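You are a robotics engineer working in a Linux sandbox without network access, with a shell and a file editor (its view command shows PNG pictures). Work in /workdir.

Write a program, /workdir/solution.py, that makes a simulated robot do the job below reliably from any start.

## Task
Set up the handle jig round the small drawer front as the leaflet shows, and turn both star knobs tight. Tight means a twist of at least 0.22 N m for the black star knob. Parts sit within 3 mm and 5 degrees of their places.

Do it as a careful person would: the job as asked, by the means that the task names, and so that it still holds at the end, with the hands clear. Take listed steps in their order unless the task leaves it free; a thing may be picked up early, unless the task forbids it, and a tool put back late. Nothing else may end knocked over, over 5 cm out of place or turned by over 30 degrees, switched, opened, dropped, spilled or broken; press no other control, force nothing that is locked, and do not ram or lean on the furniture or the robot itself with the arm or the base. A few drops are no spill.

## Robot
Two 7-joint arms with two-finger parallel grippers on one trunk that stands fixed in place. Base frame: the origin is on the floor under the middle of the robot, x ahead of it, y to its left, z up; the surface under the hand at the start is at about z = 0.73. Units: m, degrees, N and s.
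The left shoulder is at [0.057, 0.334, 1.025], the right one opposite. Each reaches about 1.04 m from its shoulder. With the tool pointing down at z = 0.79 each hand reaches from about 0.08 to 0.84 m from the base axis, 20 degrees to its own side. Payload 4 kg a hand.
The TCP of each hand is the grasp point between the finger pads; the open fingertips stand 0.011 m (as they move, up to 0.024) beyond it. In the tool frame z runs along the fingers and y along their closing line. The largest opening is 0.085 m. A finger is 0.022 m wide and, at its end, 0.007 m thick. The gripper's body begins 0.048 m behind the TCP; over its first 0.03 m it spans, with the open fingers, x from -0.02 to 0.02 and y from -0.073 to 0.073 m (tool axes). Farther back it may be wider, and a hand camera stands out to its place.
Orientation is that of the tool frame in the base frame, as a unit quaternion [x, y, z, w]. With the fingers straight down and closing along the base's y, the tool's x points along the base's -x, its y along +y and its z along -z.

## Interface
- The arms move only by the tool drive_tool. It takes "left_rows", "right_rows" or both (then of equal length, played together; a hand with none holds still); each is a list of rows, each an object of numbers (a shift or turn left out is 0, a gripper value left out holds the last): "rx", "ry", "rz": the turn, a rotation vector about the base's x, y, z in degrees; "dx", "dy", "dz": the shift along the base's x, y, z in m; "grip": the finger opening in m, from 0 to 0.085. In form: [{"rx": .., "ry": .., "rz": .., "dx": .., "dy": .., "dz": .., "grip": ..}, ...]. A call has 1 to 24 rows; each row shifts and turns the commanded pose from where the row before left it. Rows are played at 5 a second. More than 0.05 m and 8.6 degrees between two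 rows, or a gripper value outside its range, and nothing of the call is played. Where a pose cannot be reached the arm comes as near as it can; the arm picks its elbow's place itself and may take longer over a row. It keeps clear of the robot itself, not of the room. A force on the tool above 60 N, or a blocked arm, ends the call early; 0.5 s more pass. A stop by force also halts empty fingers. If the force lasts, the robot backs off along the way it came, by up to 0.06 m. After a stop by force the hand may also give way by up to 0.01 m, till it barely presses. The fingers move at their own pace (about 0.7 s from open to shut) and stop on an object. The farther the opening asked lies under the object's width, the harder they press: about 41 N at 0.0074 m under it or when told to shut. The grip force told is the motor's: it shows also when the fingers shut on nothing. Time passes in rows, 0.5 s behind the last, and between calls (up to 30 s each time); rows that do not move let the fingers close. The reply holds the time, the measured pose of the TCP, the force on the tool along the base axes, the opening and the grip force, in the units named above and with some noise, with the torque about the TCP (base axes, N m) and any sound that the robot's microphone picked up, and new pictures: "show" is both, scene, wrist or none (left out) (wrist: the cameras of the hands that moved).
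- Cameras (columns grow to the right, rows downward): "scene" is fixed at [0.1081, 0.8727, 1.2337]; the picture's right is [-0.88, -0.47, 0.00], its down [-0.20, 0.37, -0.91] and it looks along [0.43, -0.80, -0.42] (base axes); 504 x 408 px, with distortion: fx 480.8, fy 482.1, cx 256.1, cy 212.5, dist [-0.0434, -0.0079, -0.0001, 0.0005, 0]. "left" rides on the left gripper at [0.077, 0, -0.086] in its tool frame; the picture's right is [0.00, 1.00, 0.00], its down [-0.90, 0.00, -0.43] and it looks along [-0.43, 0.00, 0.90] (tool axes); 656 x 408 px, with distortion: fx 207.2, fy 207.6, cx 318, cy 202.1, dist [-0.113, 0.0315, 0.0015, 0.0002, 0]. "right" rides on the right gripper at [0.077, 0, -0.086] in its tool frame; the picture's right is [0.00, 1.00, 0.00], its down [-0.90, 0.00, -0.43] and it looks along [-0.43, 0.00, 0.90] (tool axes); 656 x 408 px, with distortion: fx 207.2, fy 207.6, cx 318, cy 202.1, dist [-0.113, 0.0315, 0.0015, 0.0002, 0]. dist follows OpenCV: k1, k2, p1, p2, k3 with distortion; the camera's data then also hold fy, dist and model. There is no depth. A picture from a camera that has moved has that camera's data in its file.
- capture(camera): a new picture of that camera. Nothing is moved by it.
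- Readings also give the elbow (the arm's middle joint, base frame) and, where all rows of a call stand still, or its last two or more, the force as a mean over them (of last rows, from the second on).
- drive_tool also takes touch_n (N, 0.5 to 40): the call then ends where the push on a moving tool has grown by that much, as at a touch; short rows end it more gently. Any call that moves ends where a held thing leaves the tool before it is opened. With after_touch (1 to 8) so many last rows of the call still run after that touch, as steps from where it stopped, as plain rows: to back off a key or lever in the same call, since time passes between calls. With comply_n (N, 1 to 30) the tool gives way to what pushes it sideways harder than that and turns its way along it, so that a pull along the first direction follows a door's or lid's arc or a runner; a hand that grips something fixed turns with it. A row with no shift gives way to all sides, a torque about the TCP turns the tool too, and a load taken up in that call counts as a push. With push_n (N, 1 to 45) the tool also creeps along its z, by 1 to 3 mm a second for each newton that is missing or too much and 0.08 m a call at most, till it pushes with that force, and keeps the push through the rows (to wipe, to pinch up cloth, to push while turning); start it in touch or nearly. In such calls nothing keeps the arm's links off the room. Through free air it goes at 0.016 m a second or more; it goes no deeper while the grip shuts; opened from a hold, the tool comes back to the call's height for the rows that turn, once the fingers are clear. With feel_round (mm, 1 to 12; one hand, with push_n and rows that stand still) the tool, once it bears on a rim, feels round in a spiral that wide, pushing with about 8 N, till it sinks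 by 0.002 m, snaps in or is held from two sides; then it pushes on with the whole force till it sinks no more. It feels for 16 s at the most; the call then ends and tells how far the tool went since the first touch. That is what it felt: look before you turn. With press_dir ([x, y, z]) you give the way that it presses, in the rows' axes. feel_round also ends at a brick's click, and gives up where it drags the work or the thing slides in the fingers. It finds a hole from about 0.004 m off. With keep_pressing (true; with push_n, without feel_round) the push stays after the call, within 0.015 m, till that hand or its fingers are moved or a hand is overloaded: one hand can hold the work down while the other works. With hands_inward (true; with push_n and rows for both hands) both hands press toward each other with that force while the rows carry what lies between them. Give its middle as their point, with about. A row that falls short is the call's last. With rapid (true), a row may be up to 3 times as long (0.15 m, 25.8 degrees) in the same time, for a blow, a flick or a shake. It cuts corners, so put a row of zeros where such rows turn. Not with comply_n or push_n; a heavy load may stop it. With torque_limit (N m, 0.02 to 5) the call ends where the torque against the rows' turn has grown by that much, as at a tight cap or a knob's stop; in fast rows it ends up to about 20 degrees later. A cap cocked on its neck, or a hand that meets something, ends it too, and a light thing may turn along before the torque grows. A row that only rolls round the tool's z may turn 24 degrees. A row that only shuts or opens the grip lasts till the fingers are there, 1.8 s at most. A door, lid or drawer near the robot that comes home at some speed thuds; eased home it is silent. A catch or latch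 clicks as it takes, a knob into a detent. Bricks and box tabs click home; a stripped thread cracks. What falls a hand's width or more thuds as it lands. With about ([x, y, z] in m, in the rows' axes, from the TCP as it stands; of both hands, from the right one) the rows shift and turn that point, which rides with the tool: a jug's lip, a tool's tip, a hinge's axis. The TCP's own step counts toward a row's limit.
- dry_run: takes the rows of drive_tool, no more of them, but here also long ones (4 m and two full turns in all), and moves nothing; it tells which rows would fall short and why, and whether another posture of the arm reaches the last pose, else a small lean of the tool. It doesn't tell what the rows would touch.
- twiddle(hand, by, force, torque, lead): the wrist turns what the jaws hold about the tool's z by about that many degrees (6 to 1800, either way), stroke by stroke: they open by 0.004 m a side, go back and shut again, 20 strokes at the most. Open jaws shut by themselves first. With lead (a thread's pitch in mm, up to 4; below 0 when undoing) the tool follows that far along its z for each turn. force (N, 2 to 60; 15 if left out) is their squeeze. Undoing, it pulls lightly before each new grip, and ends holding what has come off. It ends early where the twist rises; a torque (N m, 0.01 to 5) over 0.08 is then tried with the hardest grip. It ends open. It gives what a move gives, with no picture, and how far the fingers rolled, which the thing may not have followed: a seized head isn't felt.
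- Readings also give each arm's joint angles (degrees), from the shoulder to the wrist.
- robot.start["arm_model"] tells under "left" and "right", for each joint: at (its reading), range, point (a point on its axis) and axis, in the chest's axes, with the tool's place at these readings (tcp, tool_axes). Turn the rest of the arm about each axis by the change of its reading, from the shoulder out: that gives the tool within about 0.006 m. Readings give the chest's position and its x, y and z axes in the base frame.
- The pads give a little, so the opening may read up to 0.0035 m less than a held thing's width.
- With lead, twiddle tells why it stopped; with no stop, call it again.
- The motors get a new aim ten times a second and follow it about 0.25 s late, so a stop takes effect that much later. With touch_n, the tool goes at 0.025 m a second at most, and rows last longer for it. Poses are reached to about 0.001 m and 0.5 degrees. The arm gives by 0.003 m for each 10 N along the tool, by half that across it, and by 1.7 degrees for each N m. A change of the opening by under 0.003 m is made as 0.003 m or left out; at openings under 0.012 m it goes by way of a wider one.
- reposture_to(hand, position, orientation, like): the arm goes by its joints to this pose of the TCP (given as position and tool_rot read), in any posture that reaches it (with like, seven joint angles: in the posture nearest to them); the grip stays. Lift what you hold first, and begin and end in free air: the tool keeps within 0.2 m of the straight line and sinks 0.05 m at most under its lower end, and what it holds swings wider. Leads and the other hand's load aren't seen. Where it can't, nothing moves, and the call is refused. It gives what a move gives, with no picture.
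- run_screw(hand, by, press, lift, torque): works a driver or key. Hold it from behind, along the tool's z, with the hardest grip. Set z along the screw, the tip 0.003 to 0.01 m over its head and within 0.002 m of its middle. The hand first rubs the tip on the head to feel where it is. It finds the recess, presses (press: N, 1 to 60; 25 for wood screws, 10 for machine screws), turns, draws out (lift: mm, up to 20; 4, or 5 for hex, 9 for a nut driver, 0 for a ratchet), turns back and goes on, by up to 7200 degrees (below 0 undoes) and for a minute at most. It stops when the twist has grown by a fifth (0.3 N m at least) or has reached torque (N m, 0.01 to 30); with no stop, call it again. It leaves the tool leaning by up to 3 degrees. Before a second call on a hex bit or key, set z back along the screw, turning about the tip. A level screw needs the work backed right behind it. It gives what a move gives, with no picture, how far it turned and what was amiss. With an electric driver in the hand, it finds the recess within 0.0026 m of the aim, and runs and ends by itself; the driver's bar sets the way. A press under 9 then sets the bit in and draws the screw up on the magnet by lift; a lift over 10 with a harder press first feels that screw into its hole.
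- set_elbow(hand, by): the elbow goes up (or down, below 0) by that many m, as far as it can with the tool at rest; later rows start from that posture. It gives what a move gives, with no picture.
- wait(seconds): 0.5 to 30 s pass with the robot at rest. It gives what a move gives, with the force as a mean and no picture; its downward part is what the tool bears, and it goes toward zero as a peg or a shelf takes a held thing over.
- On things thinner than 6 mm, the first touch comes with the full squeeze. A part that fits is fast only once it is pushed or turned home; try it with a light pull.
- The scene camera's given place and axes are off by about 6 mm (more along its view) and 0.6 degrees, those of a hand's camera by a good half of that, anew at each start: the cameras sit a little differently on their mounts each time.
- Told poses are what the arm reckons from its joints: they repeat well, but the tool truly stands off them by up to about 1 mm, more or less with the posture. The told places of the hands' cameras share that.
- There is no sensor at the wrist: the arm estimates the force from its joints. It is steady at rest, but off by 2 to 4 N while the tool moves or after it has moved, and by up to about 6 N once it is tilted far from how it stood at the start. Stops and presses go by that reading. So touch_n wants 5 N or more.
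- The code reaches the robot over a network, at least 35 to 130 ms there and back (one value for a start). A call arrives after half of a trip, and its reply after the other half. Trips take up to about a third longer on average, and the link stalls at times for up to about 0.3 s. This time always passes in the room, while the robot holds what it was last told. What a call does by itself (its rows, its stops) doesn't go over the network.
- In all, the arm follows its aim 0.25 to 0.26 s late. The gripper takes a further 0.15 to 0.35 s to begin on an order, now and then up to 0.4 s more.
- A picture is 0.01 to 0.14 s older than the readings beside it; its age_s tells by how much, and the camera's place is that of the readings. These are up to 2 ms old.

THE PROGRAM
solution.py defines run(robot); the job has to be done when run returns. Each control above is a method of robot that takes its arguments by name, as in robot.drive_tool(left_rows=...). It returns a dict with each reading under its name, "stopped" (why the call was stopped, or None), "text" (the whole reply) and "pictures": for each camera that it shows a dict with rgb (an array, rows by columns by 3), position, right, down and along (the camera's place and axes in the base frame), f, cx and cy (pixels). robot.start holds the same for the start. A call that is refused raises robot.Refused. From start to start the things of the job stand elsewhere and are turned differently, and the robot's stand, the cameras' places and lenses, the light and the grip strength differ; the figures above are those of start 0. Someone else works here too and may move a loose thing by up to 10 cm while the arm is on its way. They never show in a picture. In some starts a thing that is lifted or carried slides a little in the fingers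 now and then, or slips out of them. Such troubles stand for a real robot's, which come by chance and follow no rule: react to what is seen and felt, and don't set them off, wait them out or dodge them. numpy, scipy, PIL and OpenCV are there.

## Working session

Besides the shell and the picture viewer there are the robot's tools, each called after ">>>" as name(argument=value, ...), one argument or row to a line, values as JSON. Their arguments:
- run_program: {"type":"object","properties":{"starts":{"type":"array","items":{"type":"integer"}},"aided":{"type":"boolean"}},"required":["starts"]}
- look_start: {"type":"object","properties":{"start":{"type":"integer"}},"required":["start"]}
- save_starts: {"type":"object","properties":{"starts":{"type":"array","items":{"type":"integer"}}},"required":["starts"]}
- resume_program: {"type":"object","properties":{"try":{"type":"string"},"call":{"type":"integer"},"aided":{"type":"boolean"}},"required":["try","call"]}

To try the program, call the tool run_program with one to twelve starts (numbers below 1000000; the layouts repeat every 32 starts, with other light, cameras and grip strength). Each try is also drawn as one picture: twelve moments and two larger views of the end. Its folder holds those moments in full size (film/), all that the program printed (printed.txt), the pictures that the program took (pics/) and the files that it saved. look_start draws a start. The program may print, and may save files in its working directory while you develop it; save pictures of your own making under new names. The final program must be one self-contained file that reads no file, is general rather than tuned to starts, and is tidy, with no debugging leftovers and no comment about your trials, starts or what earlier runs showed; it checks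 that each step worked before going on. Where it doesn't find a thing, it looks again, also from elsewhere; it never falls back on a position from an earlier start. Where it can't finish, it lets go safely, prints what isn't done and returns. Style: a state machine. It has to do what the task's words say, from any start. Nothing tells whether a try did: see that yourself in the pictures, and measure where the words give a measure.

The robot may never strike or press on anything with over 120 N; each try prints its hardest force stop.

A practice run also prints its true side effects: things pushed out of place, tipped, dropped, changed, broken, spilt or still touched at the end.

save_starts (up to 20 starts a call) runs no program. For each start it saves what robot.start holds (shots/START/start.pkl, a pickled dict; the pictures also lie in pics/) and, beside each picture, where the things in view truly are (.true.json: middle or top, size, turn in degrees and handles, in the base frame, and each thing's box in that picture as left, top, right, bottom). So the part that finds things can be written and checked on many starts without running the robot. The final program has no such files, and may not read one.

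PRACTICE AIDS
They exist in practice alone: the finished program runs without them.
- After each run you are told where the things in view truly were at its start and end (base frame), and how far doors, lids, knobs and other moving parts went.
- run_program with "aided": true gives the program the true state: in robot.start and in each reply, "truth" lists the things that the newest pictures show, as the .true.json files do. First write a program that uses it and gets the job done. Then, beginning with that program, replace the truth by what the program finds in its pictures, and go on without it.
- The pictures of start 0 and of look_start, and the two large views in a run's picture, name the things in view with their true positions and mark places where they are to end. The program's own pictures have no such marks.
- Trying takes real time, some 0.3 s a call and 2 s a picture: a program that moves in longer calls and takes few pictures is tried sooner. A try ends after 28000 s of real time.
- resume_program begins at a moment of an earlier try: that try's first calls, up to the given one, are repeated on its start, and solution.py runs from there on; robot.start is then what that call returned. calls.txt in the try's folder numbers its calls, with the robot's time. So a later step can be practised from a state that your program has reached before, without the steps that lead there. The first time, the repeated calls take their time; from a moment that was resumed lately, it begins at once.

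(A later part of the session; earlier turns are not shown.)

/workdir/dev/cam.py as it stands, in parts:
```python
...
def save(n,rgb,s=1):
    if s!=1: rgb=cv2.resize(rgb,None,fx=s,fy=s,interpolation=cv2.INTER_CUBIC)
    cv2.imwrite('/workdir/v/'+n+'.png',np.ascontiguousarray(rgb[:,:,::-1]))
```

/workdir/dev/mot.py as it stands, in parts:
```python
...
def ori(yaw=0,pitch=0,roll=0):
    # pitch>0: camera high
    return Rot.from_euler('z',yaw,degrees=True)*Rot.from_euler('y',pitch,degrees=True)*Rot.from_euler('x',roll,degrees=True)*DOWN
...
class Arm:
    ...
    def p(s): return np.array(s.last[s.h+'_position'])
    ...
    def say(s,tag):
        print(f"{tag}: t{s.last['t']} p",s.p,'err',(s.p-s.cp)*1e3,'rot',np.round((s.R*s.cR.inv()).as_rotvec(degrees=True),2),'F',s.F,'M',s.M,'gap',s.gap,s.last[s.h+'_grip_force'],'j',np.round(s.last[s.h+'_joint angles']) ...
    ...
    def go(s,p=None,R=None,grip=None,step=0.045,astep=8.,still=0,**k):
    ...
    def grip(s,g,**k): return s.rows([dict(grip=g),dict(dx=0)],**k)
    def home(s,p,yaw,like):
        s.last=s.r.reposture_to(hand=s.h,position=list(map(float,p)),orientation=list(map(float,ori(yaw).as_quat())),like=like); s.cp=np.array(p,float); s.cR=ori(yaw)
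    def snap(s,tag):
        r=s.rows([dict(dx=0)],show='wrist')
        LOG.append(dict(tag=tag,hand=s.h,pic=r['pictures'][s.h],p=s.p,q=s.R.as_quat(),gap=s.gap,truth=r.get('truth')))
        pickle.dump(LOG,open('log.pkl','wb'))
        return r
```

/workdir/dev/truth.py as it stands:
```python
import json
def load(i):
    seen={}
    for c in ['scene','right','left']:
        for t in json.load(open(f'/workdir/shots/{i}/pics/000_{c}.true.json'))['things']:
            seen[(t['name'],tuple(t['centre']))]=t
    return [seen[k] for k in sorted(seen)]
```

View /workdir/start0/pics/000_scene.png

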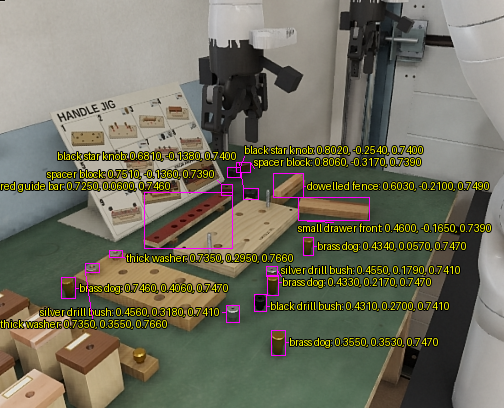

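View /workdir/v/s0_right.png

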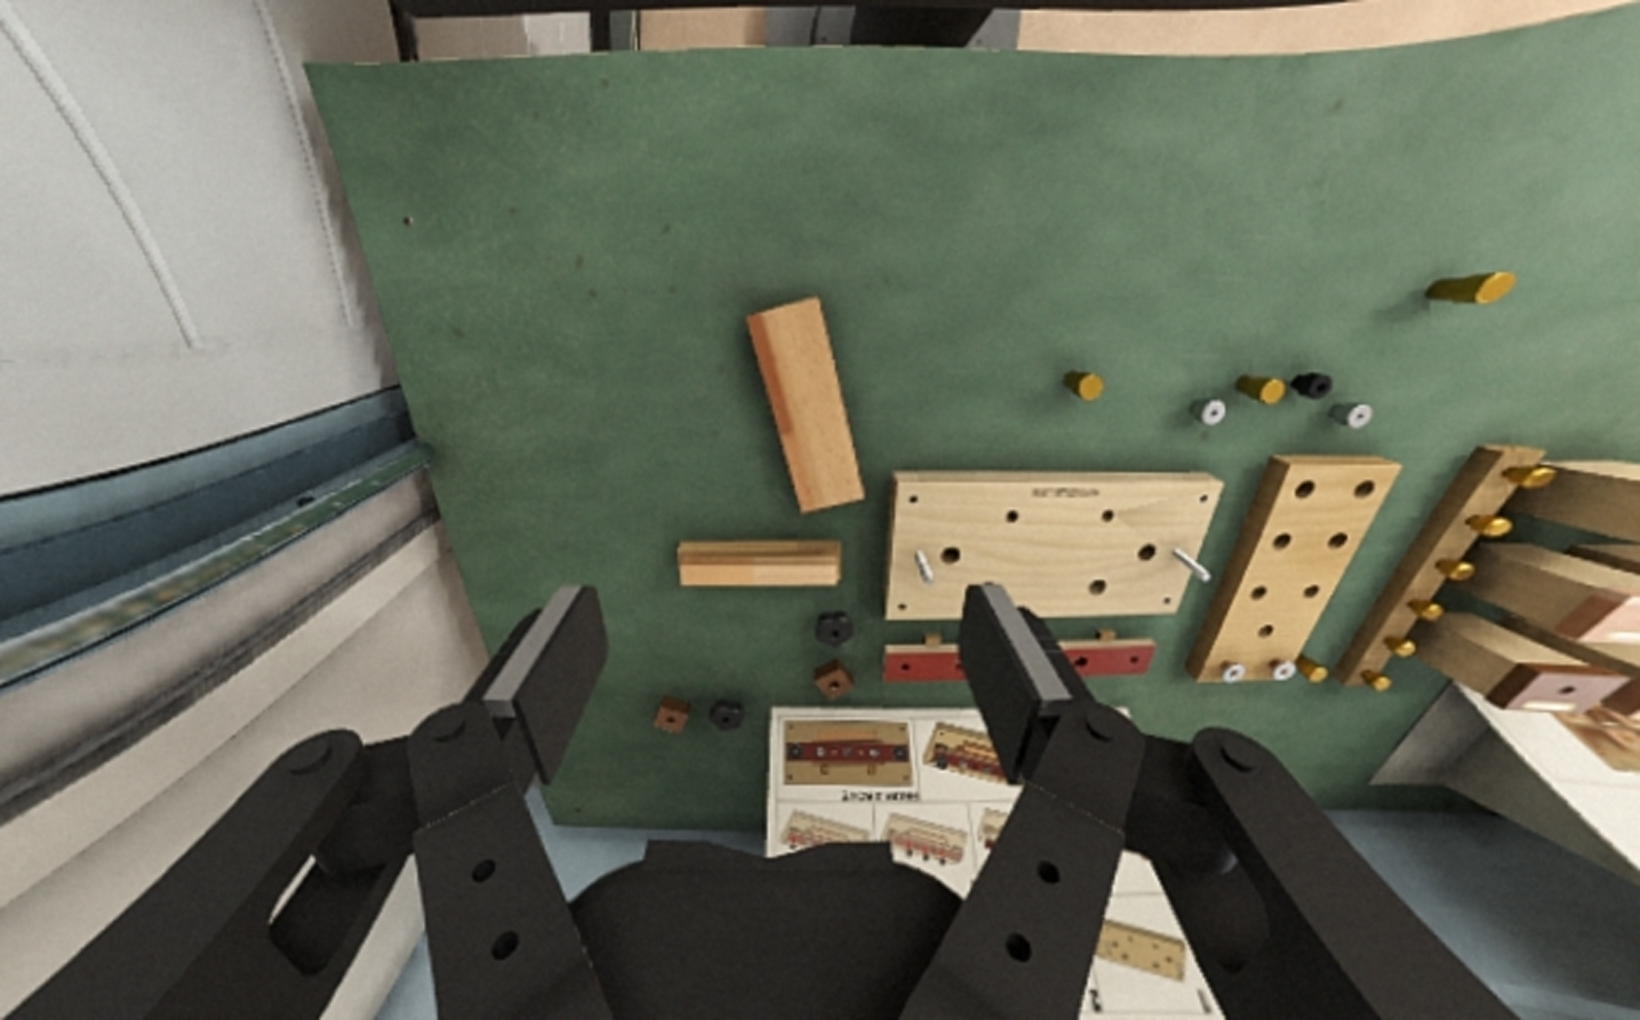

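View /workdir/v/s0_left.png

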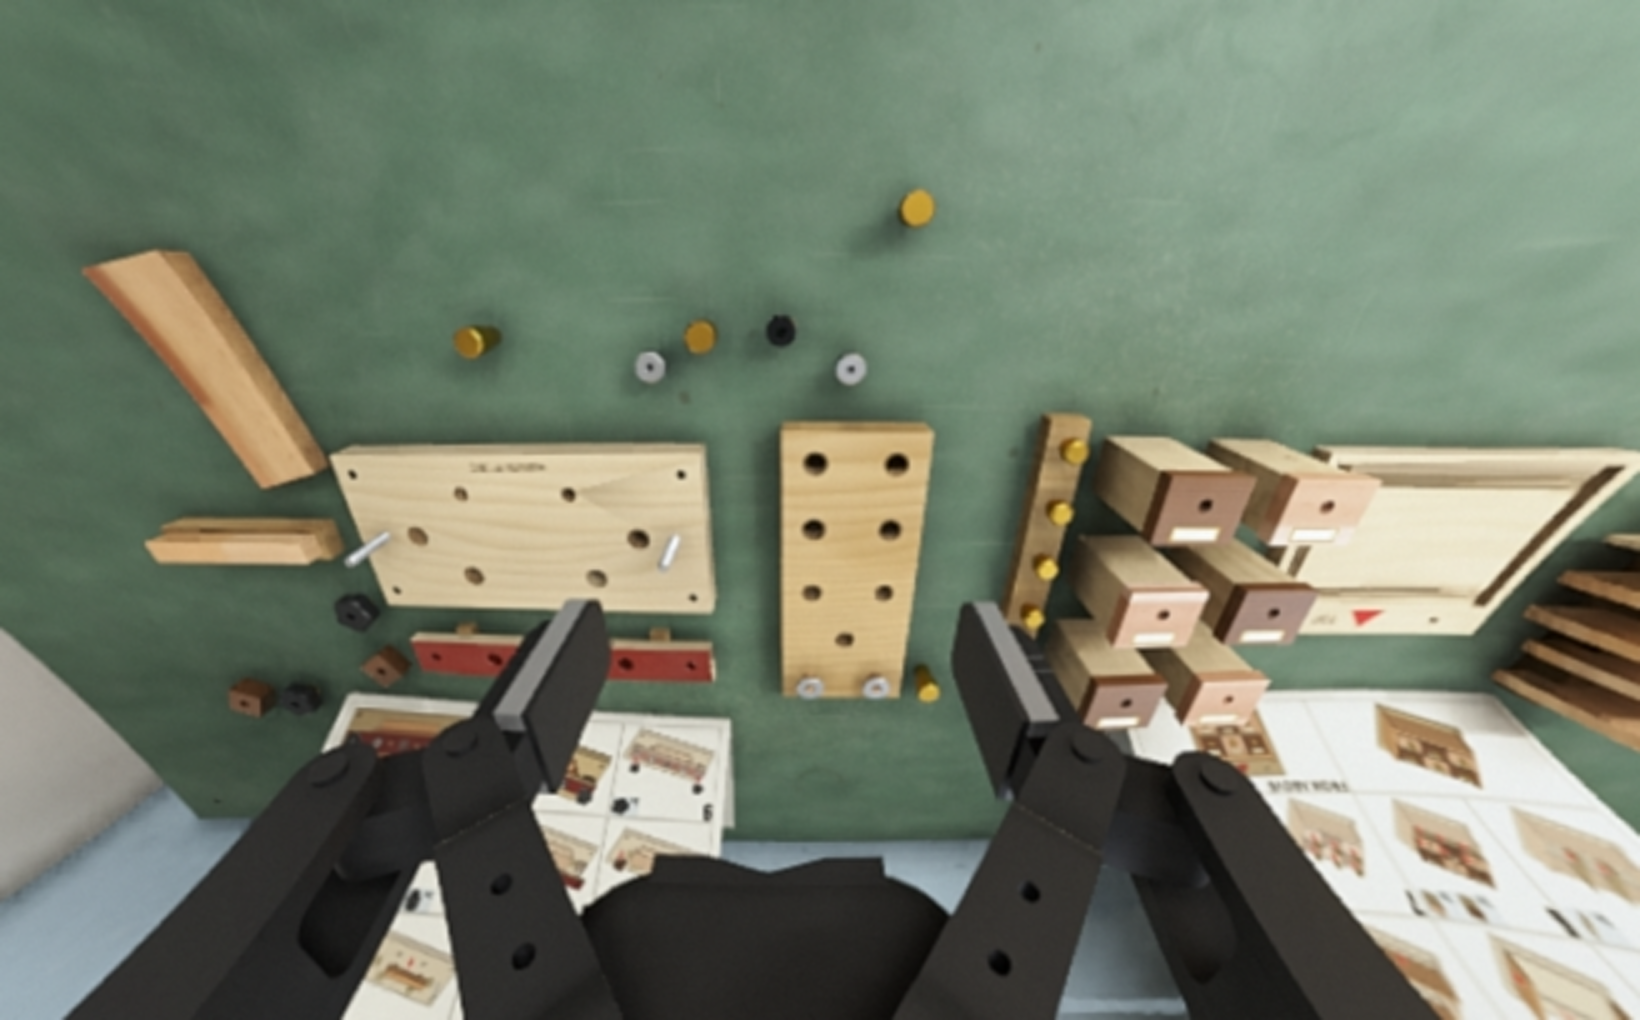

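```bash
cd /workdir; cat > dev/sheet.py <<'E'
import sys; sys.path.insert(0,'/workdir/dev')
from cam import *
def sheet(ims,cols,name,s=1):
    h=max(i.shape[0] for i in ims); w=max(i.shape[1] for i in ims)
    rows=(len(ims)+cols-1)//cols
    S=np.zeros((rows*h,cols*w,3),np.uint8)
    for k,i in enumerate(ims): S[k//cols*h:k//cols*h+i.shape[0],k%cols*w:k%cols*w+i.shape[1]]=i
    save(name,S,s)
if __name__=='__main__':
    L=pickle.load(open(sys.argv[1],'rb'))
    idx=eval(sys.argv[2]); sheet([L[i]['pic']['rgb'] for i in idx],int(sys.argv[3]),'o',float(sys.argv[4]))
E
python3 dev/sheet.py runs/005_start0/log.pkl "[14,15,17,10]" 2 1.4
python3 - <<'E'
import sys; sys.path.insert(0,'/workdir/dev')
import truth,numpy as np
for i in range(32):
    T=truth.load(i)
    w=[t['centre'] for t in T if 'washer' in t['name']]
    print(i,[ (round(a[0]-.145,3),round(a[1]-.235,3)) for a in sorted(w,key=lambda a:a[1])[:1]],len(T), [(t['centre'],t['yaw']) for t in T if 'bar' in t['name']], [(t['centre'],t['yaw'],t['tilt']) for t in T if 'fence' in t['name']], [(t['centre'],t['yaw']) for t in T if 'drawer' in t['name']])
E
```

```text
0 [(0.59, 0.06)] 16 [([0.725, 0.06, 0.746], -90.0)] [([0.603, -0.21, 0.749], -90.0, 0)] [([0.46, -0.165, 0.739], -166.0)]
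1 [(0.59, 0.06)] 16 [([0.725, 0.06, 0.746], -90.0)] [([0.472, -0.047, 0.746], 89.0, 0)] [([0.389, -0.257, 0.739], 178.0)]
2 [(0.59, 0.06)] 16 [([0.725, 0.06, 0.746], -90.0)] [([0.422, -0.106, 0.746], 151.0, 0)] [([0.523, -0.26, 0.739], -83.0)]
3 [(0.59, 0.06)] 16 [([0.72, 0.075, 0.746], -77.0)] [([0.729, -0.336, 0.746], -21.0, 0)] [([0.385, -0.115, 0.739], -166.0)]
4 [(0.59, 0.01)] 16 [([0.73, 0.011, 0.746], -91.0)] [([0.679, -0.264, 0.746], 90.0, 0)] [([0.421, -0.145, 0.739], -63.0)]
5 [(0.59, 0.06)] 16 [([0.725, 0.06, 0.746], -90.0)] [([0.651, -0.307, 0.746], 95.0, 0)] [([0.434, -0.188, 0.739], -32.0)]
6 [(0.59, -0.04)] 16 [([0.725, -0.04, 0.746], -90.0)] [([0.399, -0.19, 0.746], 174.0, 0)] [([0.443, -0.33, 0.739], -135.0)]
7 [(0.59, -0.04)] 16 [([0.724, -0.038, 0.746], -86.0)] [([0.603, -0.31, 0.749], -90.0, 0)] [([0.529, -0.288, 0.739], -87.0)]
8 [(0.59, -0.04)] 16 [([0.725, -0.039, 0.746], -93.0)] [([0.66, -0.317, 0.746], 63.0, 0)] [([0.398, -0.179, 0.739], 4.0)]
9 [(0.59, -0.04)] 16 [([0.726, -0.02, 0.746], -86.0)] [([0.654, -0.344, 0.746], -96.0, 0)] [([0.424, -0.307, 0.739], -34.0)]
10 [(0.59, 0.06)] 16 [([0.721, 0.056, 0.746], -90.0)] [([0.716, -0.326, 0.746], -10.0, 0)] [([0.467, -0.247, 0.739], 100.0)]
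11 [(0.59, 0.06)] 16 [([0.725, 0.06, 0.746], -90.0)] [([0.859, -0.206, 0.746], -110.0, 0)] [([0.448, -0.16, 0.739], 165.0)]
12 [(0.59, -0.04)] 16 [([0.725, -0.04, 0.746], -90.0)] [([0.802, -0.385, 0.746], 84.0, 0)] [([0.357, -0.191, 0.739], -52.0)]
13 [(0.59, 0.06)] 16 [([0.725, 0.06, 0.746], -90.0)] [([0.603, -0.21, 0.749], -90.0, 0)] [([0.424, -0.215, 0.739], 158.0)]
14 [(0.64, 0.06)] 16 [([0.771, 0.084, 0.746], 84.0)] [([0.76, -0.34, 0.746], 150.0, 0)] [([0.584, -0.203, 0.739], -89.0)]
15 [(0.59, -0.04)] 16 [([0.725, -0.04, 0.746], -90.0)] [([0.603, -0.31, 0.749], -90.0, 0)] [([0.437, -0.316, 0.739], 30.0)]
16 [(0.59, 0.06)] 16 [([0.712, 0.093, 0.746], 95.0)] [([0.41, -0.083, 0.746], -119.0, 0)] [([0.524, -0.193, 0.739], -91.0)]
17 [(0.59, 0.06)] 16 [([0.725, 0.06, 0.746], -90.0)] [([0.749, -0.344, 0.746], -41.0, 0)] [([0.532, -0.212, 0.739], -88.0)]
18 [(0.64, 0.01)] 16 [([0.775, 0.01, 0.746], -90.0)] [([0.563, -0.414, 0.746], -38.0, 0)] [([0.484, -0.284, 0.739], -8.0)]
19 [(0.59, 0.06)] 16 [([0.731, 0.093, 0.746], -89.0)] [([0.603, -0.21, 0.749], -90.0, 0)] [([0.462, -0.223, 0.739], 48.0)]
20 [(0.59, -0.04)] 16 [([0.447, -0.066, 0.736], -96.0)] [([0.665, -0.432, 0.746], 175.0, 0)] [([0.454, -0.309, 0.739], 43.0)]
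21 [(0.59, -0.04)] 16 [([0.725, -0.04, 0.746], -90.0)] [([0.378, -0.097, 0.746], 51.0, 0)] [([0.388, -0.332, 0.739], -175.0)]
22 [(0.59, 0.01)] 16 [([0.725, 0.01, 0.746], -90.0)] [([0.603, -0.26, 0.749], -90.0, 0)] [([0.521, -0.284, 0.739], -89.0)]
23 [(0.59, 0.01)] 16 [([0.725, 0.01, 0.746], -90.0)] [([0.603, -0.26, 0.749], -90.0, 0)] [([0.43, -0.281, 0.739], 30.0)]
24 [(0.59, -0.04)] 16 [([0.725, 0.0, 0.746], 99.0)] [([0.603, -0.31, 0.749], -90.0, 0)] [([0.518, -0.321, 0.739], -87.0)]
25 [(0.59, 0.01)] 16 [([0.725, 0.01, 0.746], -90.0)] [([0.641, -0.389, 0.746], 32.0, 0)] [([0.372, -0.245, 0.739], 68.0)]
26 [(0.59, 0.06)] 16 [([0.725, 0.06, 0.746], -90.0)] [([0.402, -0.044, 0.746], -72.0, 0)] [([0.509, -0.227, 0.739], -76.0)]
27 [(0.59, 0.06)] 16 [([0.725, 0.06, 0.746], -90.0)] [([0.641, -0.34, 0.746], 139.0, 0)] [([0.369, -0.186, 0.739], -107.0)]
28 [(0.59, -0.04)] 16 [([0.725, -0.04, 0.746], -90.0)] [([0.603, -0.31, 0.749], -90.0, 0)] [([0.397, -0.271, 0.739], -35.0)]
29 [(0.59, 0.06)] 16 [([0.725, 0.06, 0.746], -90.0)] [([0.677, -0.2, 0.746], 77.0, 0)] [([0.541, -0.192, 0.739], -89.0)]
30 [(0.59, 0.06)] 16 [([0.725, 0.06, 0.746], -90.0)] [([0.422, -0.14, 0.746], 69.0, 0)] [([0.538, -0.207, 0.739], -85.0)]
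31 [(0.59, -0.04)] 16 [([0.725, -0.04, 0.746], -90.0)] [([0.654, -0.256, 0.746], 68.0, 0)] [([0.541, -0.36, 0.739], -83.0)]
```

View /workdir/v/o.png

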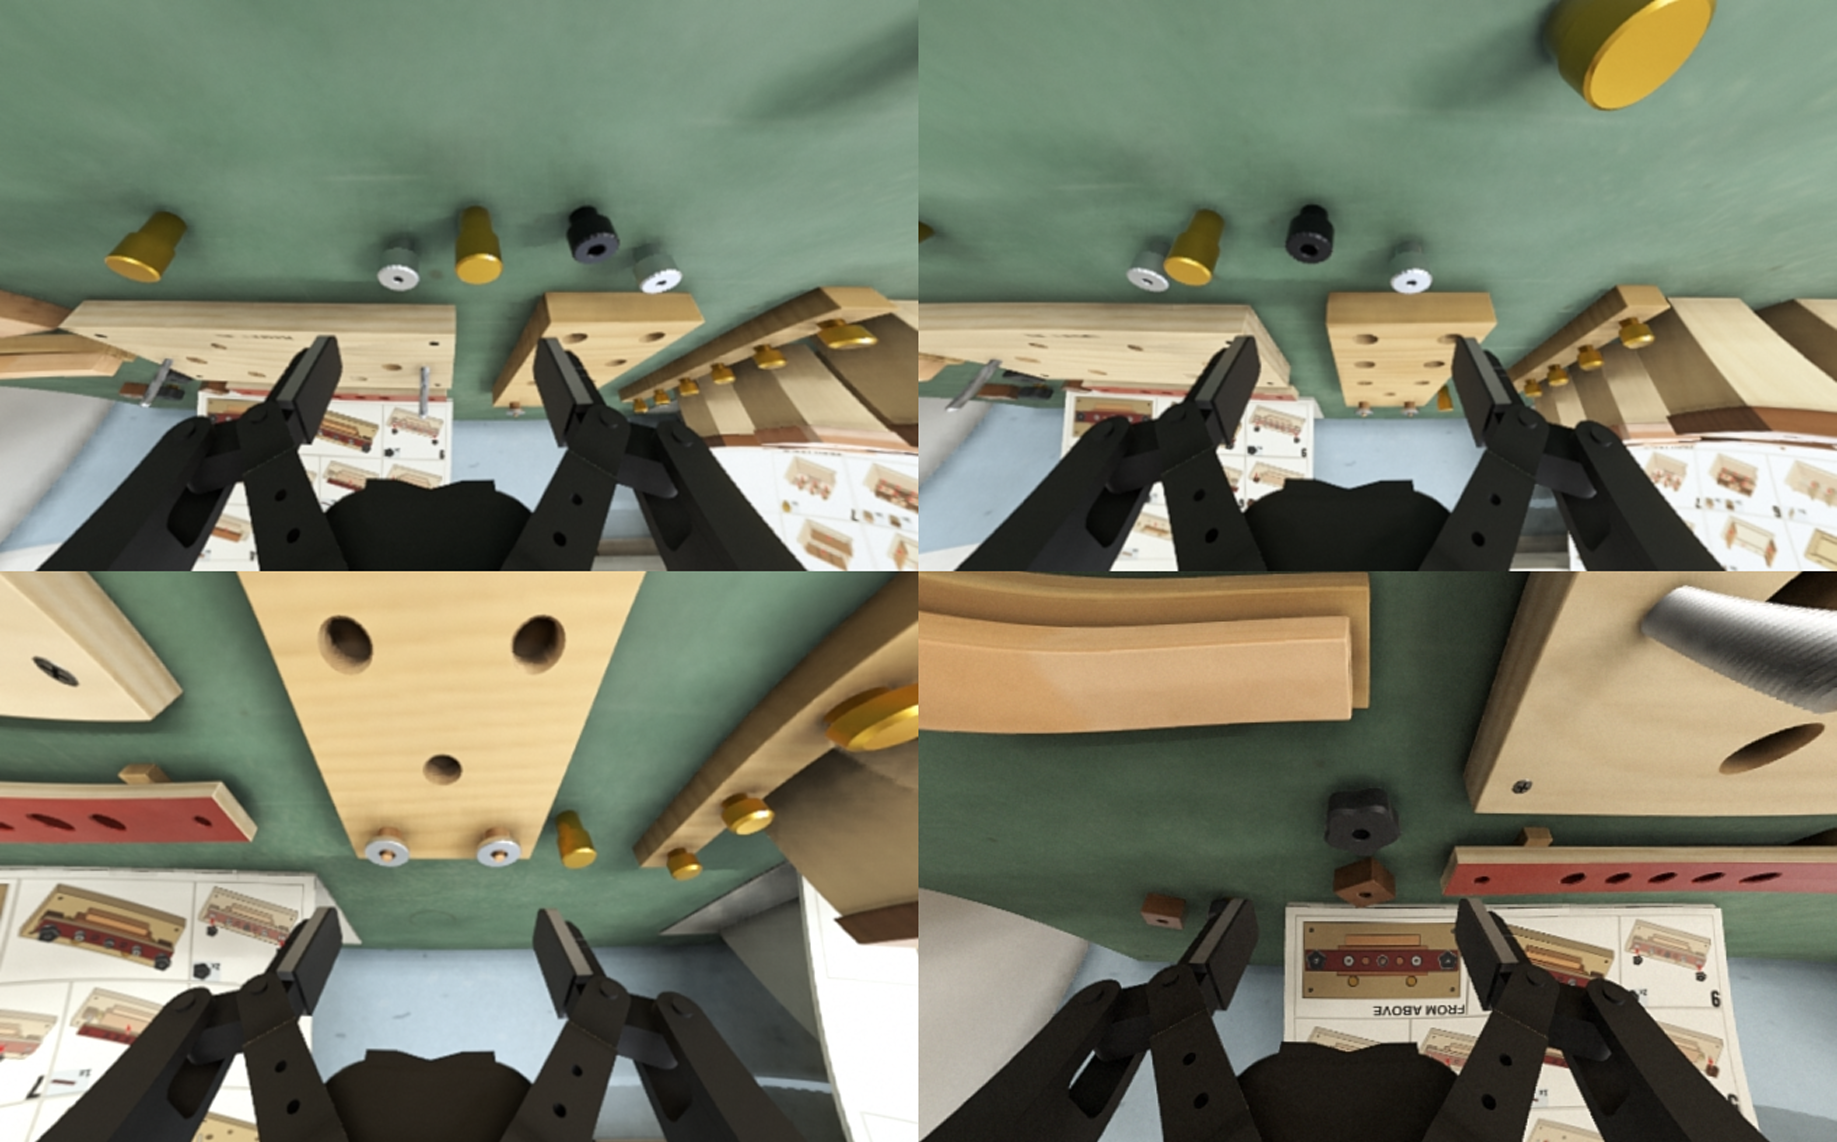

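```bash
cd /workdir; cat > dev/t1.py <<'E'

def things(robot,name):
    return [t for t in robot.start['truth'] if name in t['name']]
def probe(A,xy,z0,z1,tn=8,tag=''):
    A.go([xy[0],xy[1],z0]); A.go(still=1)
    p0=A.p
    A.go([xy[0],xy[1],z1],step=0.003,touch_n=tn)
    print(tag,'start',np.round((p0[:2]-xy)*1e3,1),'end',np.round((A.p[:2]-xy)*1e3,1),'z',round(A.p[2],4),'F',A.F,'gap',A.gap,'stop',bool(A.last['stopped']))
    z=A.p[2]
    return z
def run(robot):
    Rr=Arm(robot,'right'); L=Arm(robot,'left')
    Rr.home([0.42,-0.35,0.98],-90,[0,25,0,95,0,60,90])
    L.home([0.42,0.35,0.98],90,[0,25,0,95,0,60,90])
    B=np.array([0.59,0.06])
    c=[0.434,0.057]; z=0.7755
    L.go([c[0],c[1],0.83],ori(90),grip=0.034); L.go([c[0],c[1],z],step=0.02); L.grip(0); L.say('grip')
    L.go([c[0],c[1],0.85]); 
    H=B+[0.0385,0.055]
    L.go([H[0],H[1],0.85]); L.go([H[0],H[1],0.806]); L.snap('dog over hole')
    for d in [(0,0),(1,0),(-1,0),(0,1),(0,-1),(2,0),(-2,0),(0,2),(0,-2),(3,0),(-3,0),(0,3),(0,-3)]:
        xy=H+np.array(d)*1e-3
        probe(L,xy,0.805,0.778,tag=str(d))
        L.go([L.p[0],L.p[1],0.805],step=0.02)
    L.snap('after')
    probe(L,H,0.805,0.778); L.snap('in'); L.grip(0.034); L.go([H[0],H[1],0.85]); L.snap('done')
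E
cat dev/mot.py dev/t1.py > solution.py
```

```text
(no output)
```

>>> run_program(
  starts=[32],
  aided=true,
)

```text
start 32: the program ran to its end; ended at 95 s after 69 calls; force stops 0; side effects: none; picture: runs/008_start32/film.png
truly, at the start (base frame, m): brass dog middle [0.433, 0.217, 0.747], turned 97.0 degrees; brass dog middle [0.355, 0.353, 0.747], turned -34.0 degrees; brass dog middle [0.747, 0.405, 0.747], turned -141.0 degrees; brass dog middle [0.434, 0.057, 0.747], turned -116.0 degrees; silver drill bush middle [0.456, 0.318, 0.741], turned 78.0 degrees; silver drill bush middle [0.455, 0.179, 0.741], turned 7.0 degrees; black drill bush middle [0.431, 0.27, 0.741], turned -174.0 degrees; small drawer front middle [0.46, -0.165, 0.739], turned -166.0 degrees; dowelled fence middle [0.603, -0.21, 0.749], turned -90.0 degrees; red guide bar middle [0.725, 0.06, 0.746], turned -90.0 degrees; spacer block middle [0.806, -0.317, 0.739], turned 66.0 degrees; thick washer middle [0.735, 0.355, 0.766], turned -90.0 degrees; spacer block middle [0.751, -0.136, 0.739], turned -57.0 degrees; thick washer middle [0.735, 0.295, 0.766], turned -90.0 degrees; black star knob middle [0.681, -0.138, 0.74], turned 97.0 degrees; black star knob middle [0.802, -0.255, 0.74], turned 76.0 degrees
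truly, at the end (base frame, m): brass dog middle [0.433, 0.217, 0.747], turned 97.0 degrees; brass dog middle [0.355, 0.353, 0.747], turned -34.0 degrees; brass dog middle [0.747, 0.405, 0.747], turned -141.0 degrees; brass dog middle [0.628, 0.115, 0.753], turned -116.0 degrees; silver drill bush middle [0.456, 0.318, 0.741], turned 78.0 degrees; silver drill bush middle [0.455, 0.179, 0.741], turned 7.0 degrees; black drill bush middle [0.431, 0.27, 0.741], turned -174.0 degrees; small drawer front middle [0.46, -0.165, 0.739], turned -166.0 degrees; dowelled fence middle [0.603, -0.21, 0.749], turned -90.0 degrees; red guide bar middle [0.725, 0.06, 0.746], turned -90.0 degrees; spacer block middle [0.806, -0.317, 0.739], turned 66.0 degrees; thick washer middle [0.735, 0.355, 0.766], turned -90.0 degrees; spacer block middle [0.751, -0.136, 0.739], turned -57.0 degrees; thick washer middle [0.735, 0.295, 0.766], turned -90.0 degrees; black star knob middle [0.681, -0.138, 0.74], turned 97.0 degrees; black star knob middle [0.802, -0.255, 0.74], turned 76.0 degrees
grip: t13.6 p [0.4347 0.0576 0.775 ] err [ 0.7  0.6 -0.5] rot [0.   0.16 0.08] F [ 1.6 -1.7  0.8] M [ 0.42  0.37 -0.15] gap 0.02 23.1 j [ 30  42  -9 102  10  36  46] 
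(0, 0) start [ 0.1 -0.1] end [0.6 0.8] z 0.7812 F [ 1.7 -0.5  0.7] gap 0.02 stop True
(1, 0) start [-0.1 -1. ] end [-0.1  0.3] z 0.7969 F [1.1 0.  1.1] gap 0.02 stop True
(-1, 0) start [ 0.1 -1.6] end [0.9 0.5] z 0.781 F [2.6 0.5 2.4] gap 0.02 stop True
(0, 1) start [-1.4 -1.8] end [ 0.1 -0.4] z 0.7809 F [0.9 0.2 1.8] gap 0.02 stop True
(0, -1) start [-1.3 -0.7] end [-0.4 -1.1] z 0.7989 F [ 1.6 -0.2  1. ] gap 0.02 stop True
(2, 0) start [-0.6 -0.4] end [-0.5  0.4] z 0.7973 F [ 0.6 -0.1  1.5] gap 0.02 stop True
(-2, 0) start [ 0.1 -0.7] end [ 0.4 -0.5] z 0.7987 F [ 0.6 -0.6  1.7] gap 0.02 stop True
(0, 2) start [-0.7  0.2] end [-0.1 -0.5] z 0.7807 F [ 1.9 -3.4  4.6] gap 0.02 stop False
(0, -2) start [-0.2  0.3] end [0.2 0.3] z 0.7988 F [ 1.8 -0.6  1.1] gap 0.02 stop True
(3, 0) start [-0.7 -0.2] end [-0.1 -0.6] z 0.7989 F [ 0.1 -0.4  1.3] gap 0.02 stop True
(-3, 0) start [-0.7  0.2] end [-0.8  0.1] z 0.7988 F [1.2 0.  1.5] gap 0.02 stop True
(0, 3) start [0.5 0.4] end [ 0.2 -1.3] z 0.7806 F [-0.4 -4.2  6.1] gap 0.02 stop False
(0, -3) start [0.1 0.6] end [0.6 0.1] z 0.7986 F [ 1.7 -0.6  0.7] gap 0.02 stop True
 start [0.  0.1] end [0.  0.7] z 0.7807 F [ 1.2 -0.7  1.9] gap 0.02 stop True
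```

```bash
cd /workdir; cat > dev/t2.py <<'E'

def probe(A,xy,z0,z1,tn=8,tag=''):
    xy=np.array(xy,float)
    A.go([xy[0],xy[1],z0]); A.go(still=1)
    p0=A.p
    A.go([xy[0],xy[1],z1],step=0.003,touch_n=tn)
    print(tag,'start',np.round((p0[:2]-xy)*1e3,1),'end',np.round((A.p[:2]-xy)*1e3,1),'z',round(A.p[2],4),'F',A.F,'gap',A.gap,'stop',bool(A.last['stopped']))
    return A.p[2]
def up(A,z=0.88): A.go([A.cp[0],A.cp[1],z],step=0.03)
def over(A,xy,R,z=0.88,grip=None): up(A,z); A.go([xy[0],xy[1],z],R,grip=grip)
def pick(A,xy,z,R,op):
    over(A,xy,R,grip=op); A.go([xy[0],xy[1],z+0.03],step=0.03); A.snap('pre'); A.go([xy[0],xy[1],z],step=0.015); A.grip(0); A.say('grip'); up(A); A.snap('held')
def feel(A,n=12,w=5):
    r=A.rows([dict(dx=0)]*2,push_n=n,feel_round=w,press_dir=[0,0,-1]); A.say('feel')
def run(robot):
    A=Arm(robot,'right'); L=Arm(robot,'left')
    A.home([0.42,-0.35,0.98],-90,[0,25,0,95,0,60,90])
    L.home([0.42,0.35,0.98],90,[0,25,0,95,0,60,90])
    B=np.array([0.59,0.06]); S=B+[0,-0.125]
    A.grip(0)
    for xy,z0,z1,tag in (([0.57,-0.3],0.765,0.745,'table'),(B+[0,-0.05],0.79,0.77,'plate'),(S,0.845,0.82,'stud')):
        over(A,xy,ori(-90))
        for k in range(2): probe(A,xy,z0,z1,5,tag)
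    # fence
    pick(A,[0.603,-0.21],0.765+0.024-0.012,ori(-180),0.04)
    F=B+[-0.0388,0]
    over(A,F,ori(-180)); A.snap('fence over')
E
cat dev/mot.py dev/t2.py > solution.py; python3 dev/sheet.py runs/008_start32/log.pkl "[0,1,2,3]" 2 1.3
```

```text
(no output)
```

View /workdir/v/o.png

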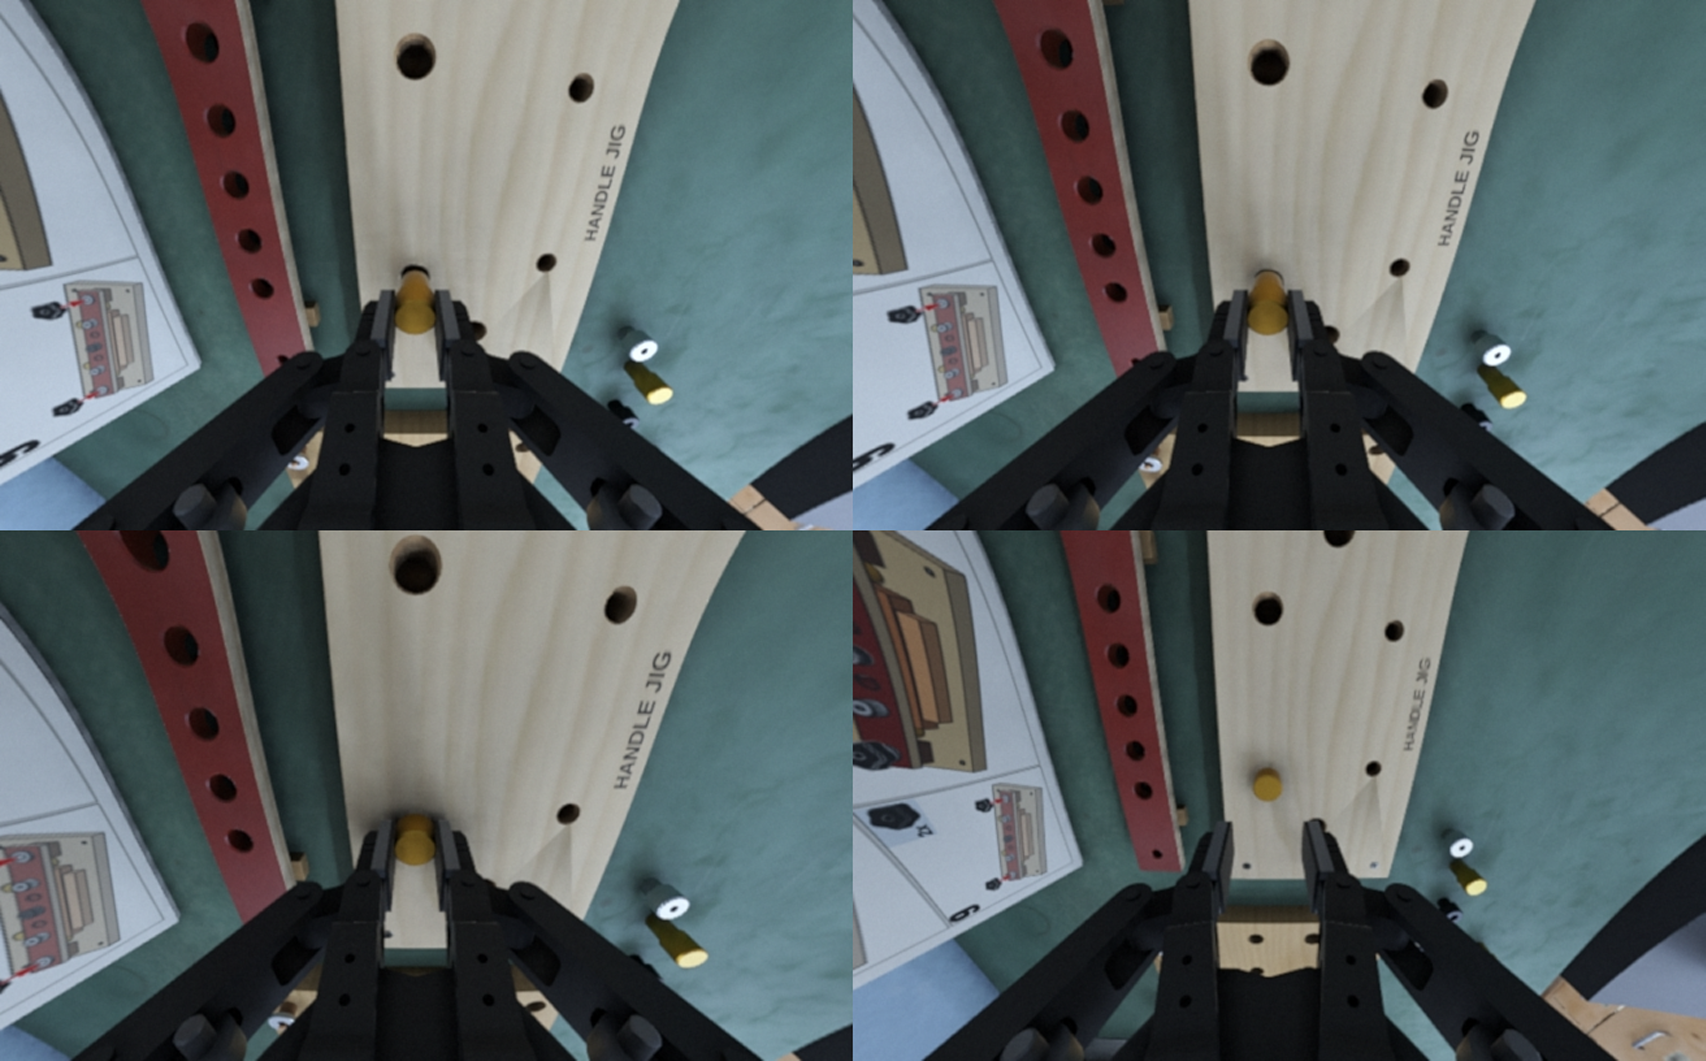

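```bash
cd /workdir; cat > dev/t2.py <<'E'

def probe(A,xy,z0,z1,tn=8,tag='',R=None):
    xy=np.array(xy,float)
    A.go([xy[0],xy[1],z0],R); A.go(still=1)
    p0=A.p
    A.go([xy[0],xy[1],z1],step=0.003,touch_n=tn)
    print(tag,'start',np.round((p0[:2]-xy)*1e3,1),'end',np.round((A.p[:2]-xy)*1e3,1),'z',round(A.p[2],4),'F',A.F,'gap',A.gap,'stop',bool(A.last['stopped']))
    return A.p[2]
def up(A,z=0.88): A.go([A.cp[0],A.cp[1],z],step=0.03)
def over(A,xy,R,z=0.88,grip=None): up(A,z); A.go([xy[0],xy[1],z],R,grip=grip)
def pick(A,xy,z,R,op):
    over(A,xy,R,grip=op); A.go([xy[0],xy[1],z+0.03],step=0.03); A.snap('pre'); A.go([xy[0],xy[1],z],step=0.015); A.grip(0); A.say('grip'); up(A); A.snap('held')
def feel(A,n=12,w=5):
    r=A.rows([dict(dx=0)]*2,push_n=n,feel_round=w,press_dir=[0,0,-1]); A.say('feel')
def scan(A,H,z0,z1,ds,R=None):
    for d in ds:
        probe(A,H+np.array(d)*1e-3,z0,z1,tag=str(d))
        A.go([A.p[0],A.p[1],z0],step=0.02)
def run(robot):
    A=Arm(robot,'right'); L=Arm(robot,'left')
    A.home([0.42,-0.35,0.98],-90,[0,25,0,95,0,60,90])
    L.home([0.42,0.35,0.98],90,[0,25,0,95,0,60,90])
    B=np.array([0.59,0.06]); S=B+[0,-0.125]
    A.grip(0)
    for xy,z0,z1,tag in (([0.57,-0.3],0.765,0.745,'table'),(B+[0,-0.05],0.79,0.77,'plate'),(S,0.845,0.82,'stud')):
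        over(A,xy,ori(-90))
        for k in range(2): probe(A,xy,z0,z1,5,tag)
    # fence
    pick(A,[0.603,-0.21],0.765+0.024-0.010,ori(-90),0.04)
    F=B+[-0.0388,0]
    over(A,F,ori(-90)); A.snap('fence over')
    DS=[(0,0),(1.5,0),(-1.5,0),(0,1.5),(0,-1.5)]
    scan(A,F,0.806,0.778,DS)
    probe(A,F+[0.003,0],0.806,0.778); feel(A); A.snap('fence in'); A.grip(0.035); up(A); A.snap('fence done')
    # spacer
    pick(A,[0.751,-0.136],0.749+0.023-0.012,ori(-57-90),0.05)
    over(A,S,ori(-90)); A.snap('spacer over')
    scan(A,S,0.845,0.815,DS+[(3,0),(0,3)])
    probe(A,S+[0.003,0],0.845,0.815); feel(A); probe(A,A.p[:2],A.p[2],0.775); A.snap('spacer on'); A.grip(0.045); up(A); A.snap('spacer done')
    # washer is far: use the knob directly
    pick(A,[0.681,-0.138],0.751+0.022-0.010,ori(-90),0.06)
    over(A,S,ori(-90)); A.snap('knob over')
    scan(A,S,0.848,0.815,DS+[(3,0),(0,3)])
    probe(A,S,0.848,0.815); A.snap('knob on')
E
cat dev/mot.py dev/t2.py > solution.py
```

```text
(no output)
```

>>> run_program(
  starts=[32],
  aided=true,
)

```text
start 32: the program ran to its end; ended at 228 s after 159 calls; force stops 0; side effects: jig knob1 is still touched; picture: runs/009_start32/film.png
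truly, at the start (base frame, m): brass dog middle [0.433, 0.217, 0.747], turned 97.0 degrees; brass dog middle [0.355, 0.353, 0.747], turned -34.0 degrees; brass dog middle [0.747, 0.405, 0.747], turned -141.0 degrees; brass dog middle [0.434, 0.057, 0.747], turned -116.0 degrees; silver drill bush middle [0.456, 0.318, 0.741], turned 78.0 degrees; silver drill bush middle [0.455, 0.179, 0.741], turned 7.0 degrees; black drill bush middle [0.431, 0.27, 0.741], turned -174.0 degrees; small drawer front middle [0.46, -0.165, 0.739], turned -166.0 degrees; dowelled fence middle [0.603, -0.21, 0.749], turned -90.0 degrees; red guide bar middle [0.725, 0.06, 0.746], turned -90.0 degrees; spacer block middle [0.806, -0.317, 0.739], turned 66.0 degrees; thick washer middle [0.735, 0.355, 0.766], turned -90.0 degrees; spacer block middle [0.751, -0.136, 0.739], turned -57.0 degrees; thick washer middle [0.735, 0.295, 0.766], turned -90.0 degrees; black star knob middle [0.681, -0.138, 0.74], turned 97.0 degrees; black star knob middle [0.802, -0.255, 0.74], turned 76.0 degrees
truly, at the end (base frame, m): brass dog middle [0.433, 0.217, 0.747], turned 97.0 degrees; brass dog middle [0.355, 0.353, 0.747], turned -34.0 degrees; brass dog middle [0.747, 0.405, 0.747], turned -141.0 degrees; brass dog middle [0.434, 0.057, 0.747], turned -116.0 degrees; silver drill bush middle [0.456, 0.318, 0.741], turned 78.0 degrees; silver drill bush middle [0.455, 0.179, 0.741], turned 7.0 degrees; black drill bush middle [0.431, 0.27, 0.741], turned -174.0 degrees; small drawer front middle [0.46, -0.165, 0.739], turned -166.0 degrees; dowelled fence middle [0.551, 0.06, 0.756], turned -90.0 degrees; red guide bar middle [0.725, 0.06, 0.746], turned -90.0 degrees; spacer block middle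 [0.806, -0.317, 0.739], turned 66.0 degrees; thick washer middle [0.735, 0.355, 0.766], turned -90.0 degrees; spacer block middle [0.59, -0.064, 0.763], turned 0.0 degrees; thick washer middle [0.735, 0.295, 0.766], turned -90.0 degrees; black star knob middle [0.59, -0.065, 0.806], turned 90.0 degrees; black star knob middle [0.802, -0.255, 0.74], turned 76.0 degrees

feel: t96.6 p [0.5513 0.0601 0.7844] err [0. 0. 0.] rot [0. 0. 0.] F [-0.5  1.4  1.5] M [-0.07 -0.08 -0.08] gap 0.02 22.9 j [35 58 -7 63  7 59 47] the right tool went since the first touch: [-0.0016, 0.0008, -0.013] | stopped in row 2 (right hand): it sank and bears again, or is held from two sides; the commanded pose is now the measured one
grip: t109.6 p [ 0.7512 -0.1363  0.7601] err [ 0.2 -0.3  0.1] rot [-0.19 -0.18 -0.23] F [ 0.9 -0.8  1.3] M [ 0.07 -0.04 -0.11] gap 0.032 23.1 j [ 18  76  10  25 -10  80  20] 
(0, 0) start [1.1 0.3] end [0.7 0.2] z 0.8149 F [-0.2  0.6  1. ] gap 0.032 stop False
(1.5, 0) start [1.1 0.7] end [0.7 0.7] z 0.8271 F [-1.  -0.4  1.5] gap 0.032 stop True
(-1.5, 0) start [ 0.6 -0.3] end [ 0.8 -0.6] z 0.8158 F [2.9 1.5 2.3] gap 0.032 stop False
(0, 1.5) start [-0.4 -0.4] end [ 0.6 -0.6] z 0.8154 F [-0.1 -0.2  0. ] gap 0.032 stop False
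(0, -1.5) start [0.2 0.2] end [ 0.5 -0.5] z 0.827 F [-0.3 -0.3  2.2] gap 0.032 stop True
(3, 0) start [-0.4  0. ] end [-0.4 -0.1] z 0.8271 F [-0.3 -0.5  2.6] gap 0.032 stop True
(0, 3) start [0.5 0.6] end [0.2 0.4] z 0.8272 F [-0.6  1.1  1.2] gap 0.032 stop True
 start [0.1 0. ] end [-0.4 -0.2] z 0.8273 F [-1.4  0.8  2.5] gap 0.032 stop True
feel: t169.2 p [ 0.5893 -0.064   0.7839] err [0. 0. 0.] rot [0. 0. 0.] F [-0.3 -1.2  1.8] M [ 0.07 -0.02  0.05] gap 0.032 22.8 j [25 53 -3 73  4 54 61] the right tool went since the first touch: [-0.0033, 0.0012, -0.0433] | stopped in row 2 (right hand): it sank and bears again, or is held from two sides; the commanded pose is now the measured one
 start [0.3 0. ] end [0.3 0. ] z 0.7839 F [-0.3 -0.5  1.8] gap 0.032 stop True
grip: t184.5 p [ 0.6815 -0.1384  0.7631] err [ 0.5 -0.4  0.1] rot [-0.16 -0.   -0.16] F [1.3 0.1 0.1] M [-0.15  0.17 -0.02] gap 0.0392 23.0 j [15 62 -4 56  4 62 70] 
(0, 0) start [0.4 0. ] end [ 0.5 -0.1] z 0.8287 F [-0.2  0.1  0.3] gap 0.0392 stop True
(1.5, 0) start [-1.2 -1.6] end [-1.2 -1.6] z 0.8354 F [-3.  -1.8 -2.9] gap 0.038 stop True
(-1.5, 0) start [0.  0.2] end [0.1 0.4] z 0.8411 F [-0.4  0.2  1.6] gap 0.0 stop True
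(0, 1.5) start [-0.3 -0.8] end [ 0.  -0.6] z 0.8413 F [-1.  -1.   1.2] gap 0.0 stop True
(0, -1.5) start [0.3 0.3] end [0.3 0.7] z 0.8411 F [0.  0.  0.8] gap 0.0 stop True
(3, 0) start [-1.1 -0.5] end [-0.7 -0.3] z 0.8411 F [0.3 0.1 1.4] gap 0.0 stop True
(0, 3) start [ 0.4 -0.7] end [ 0.5 -0.4] z 0.841 F [-1.2 -1.4  2.2] gap 0.0 stop True
 start [-0.3  0.2] end [0.  0.3] z 0.8412 F [-0.5 -1.5  1.4] gap 0.0 stop True
```

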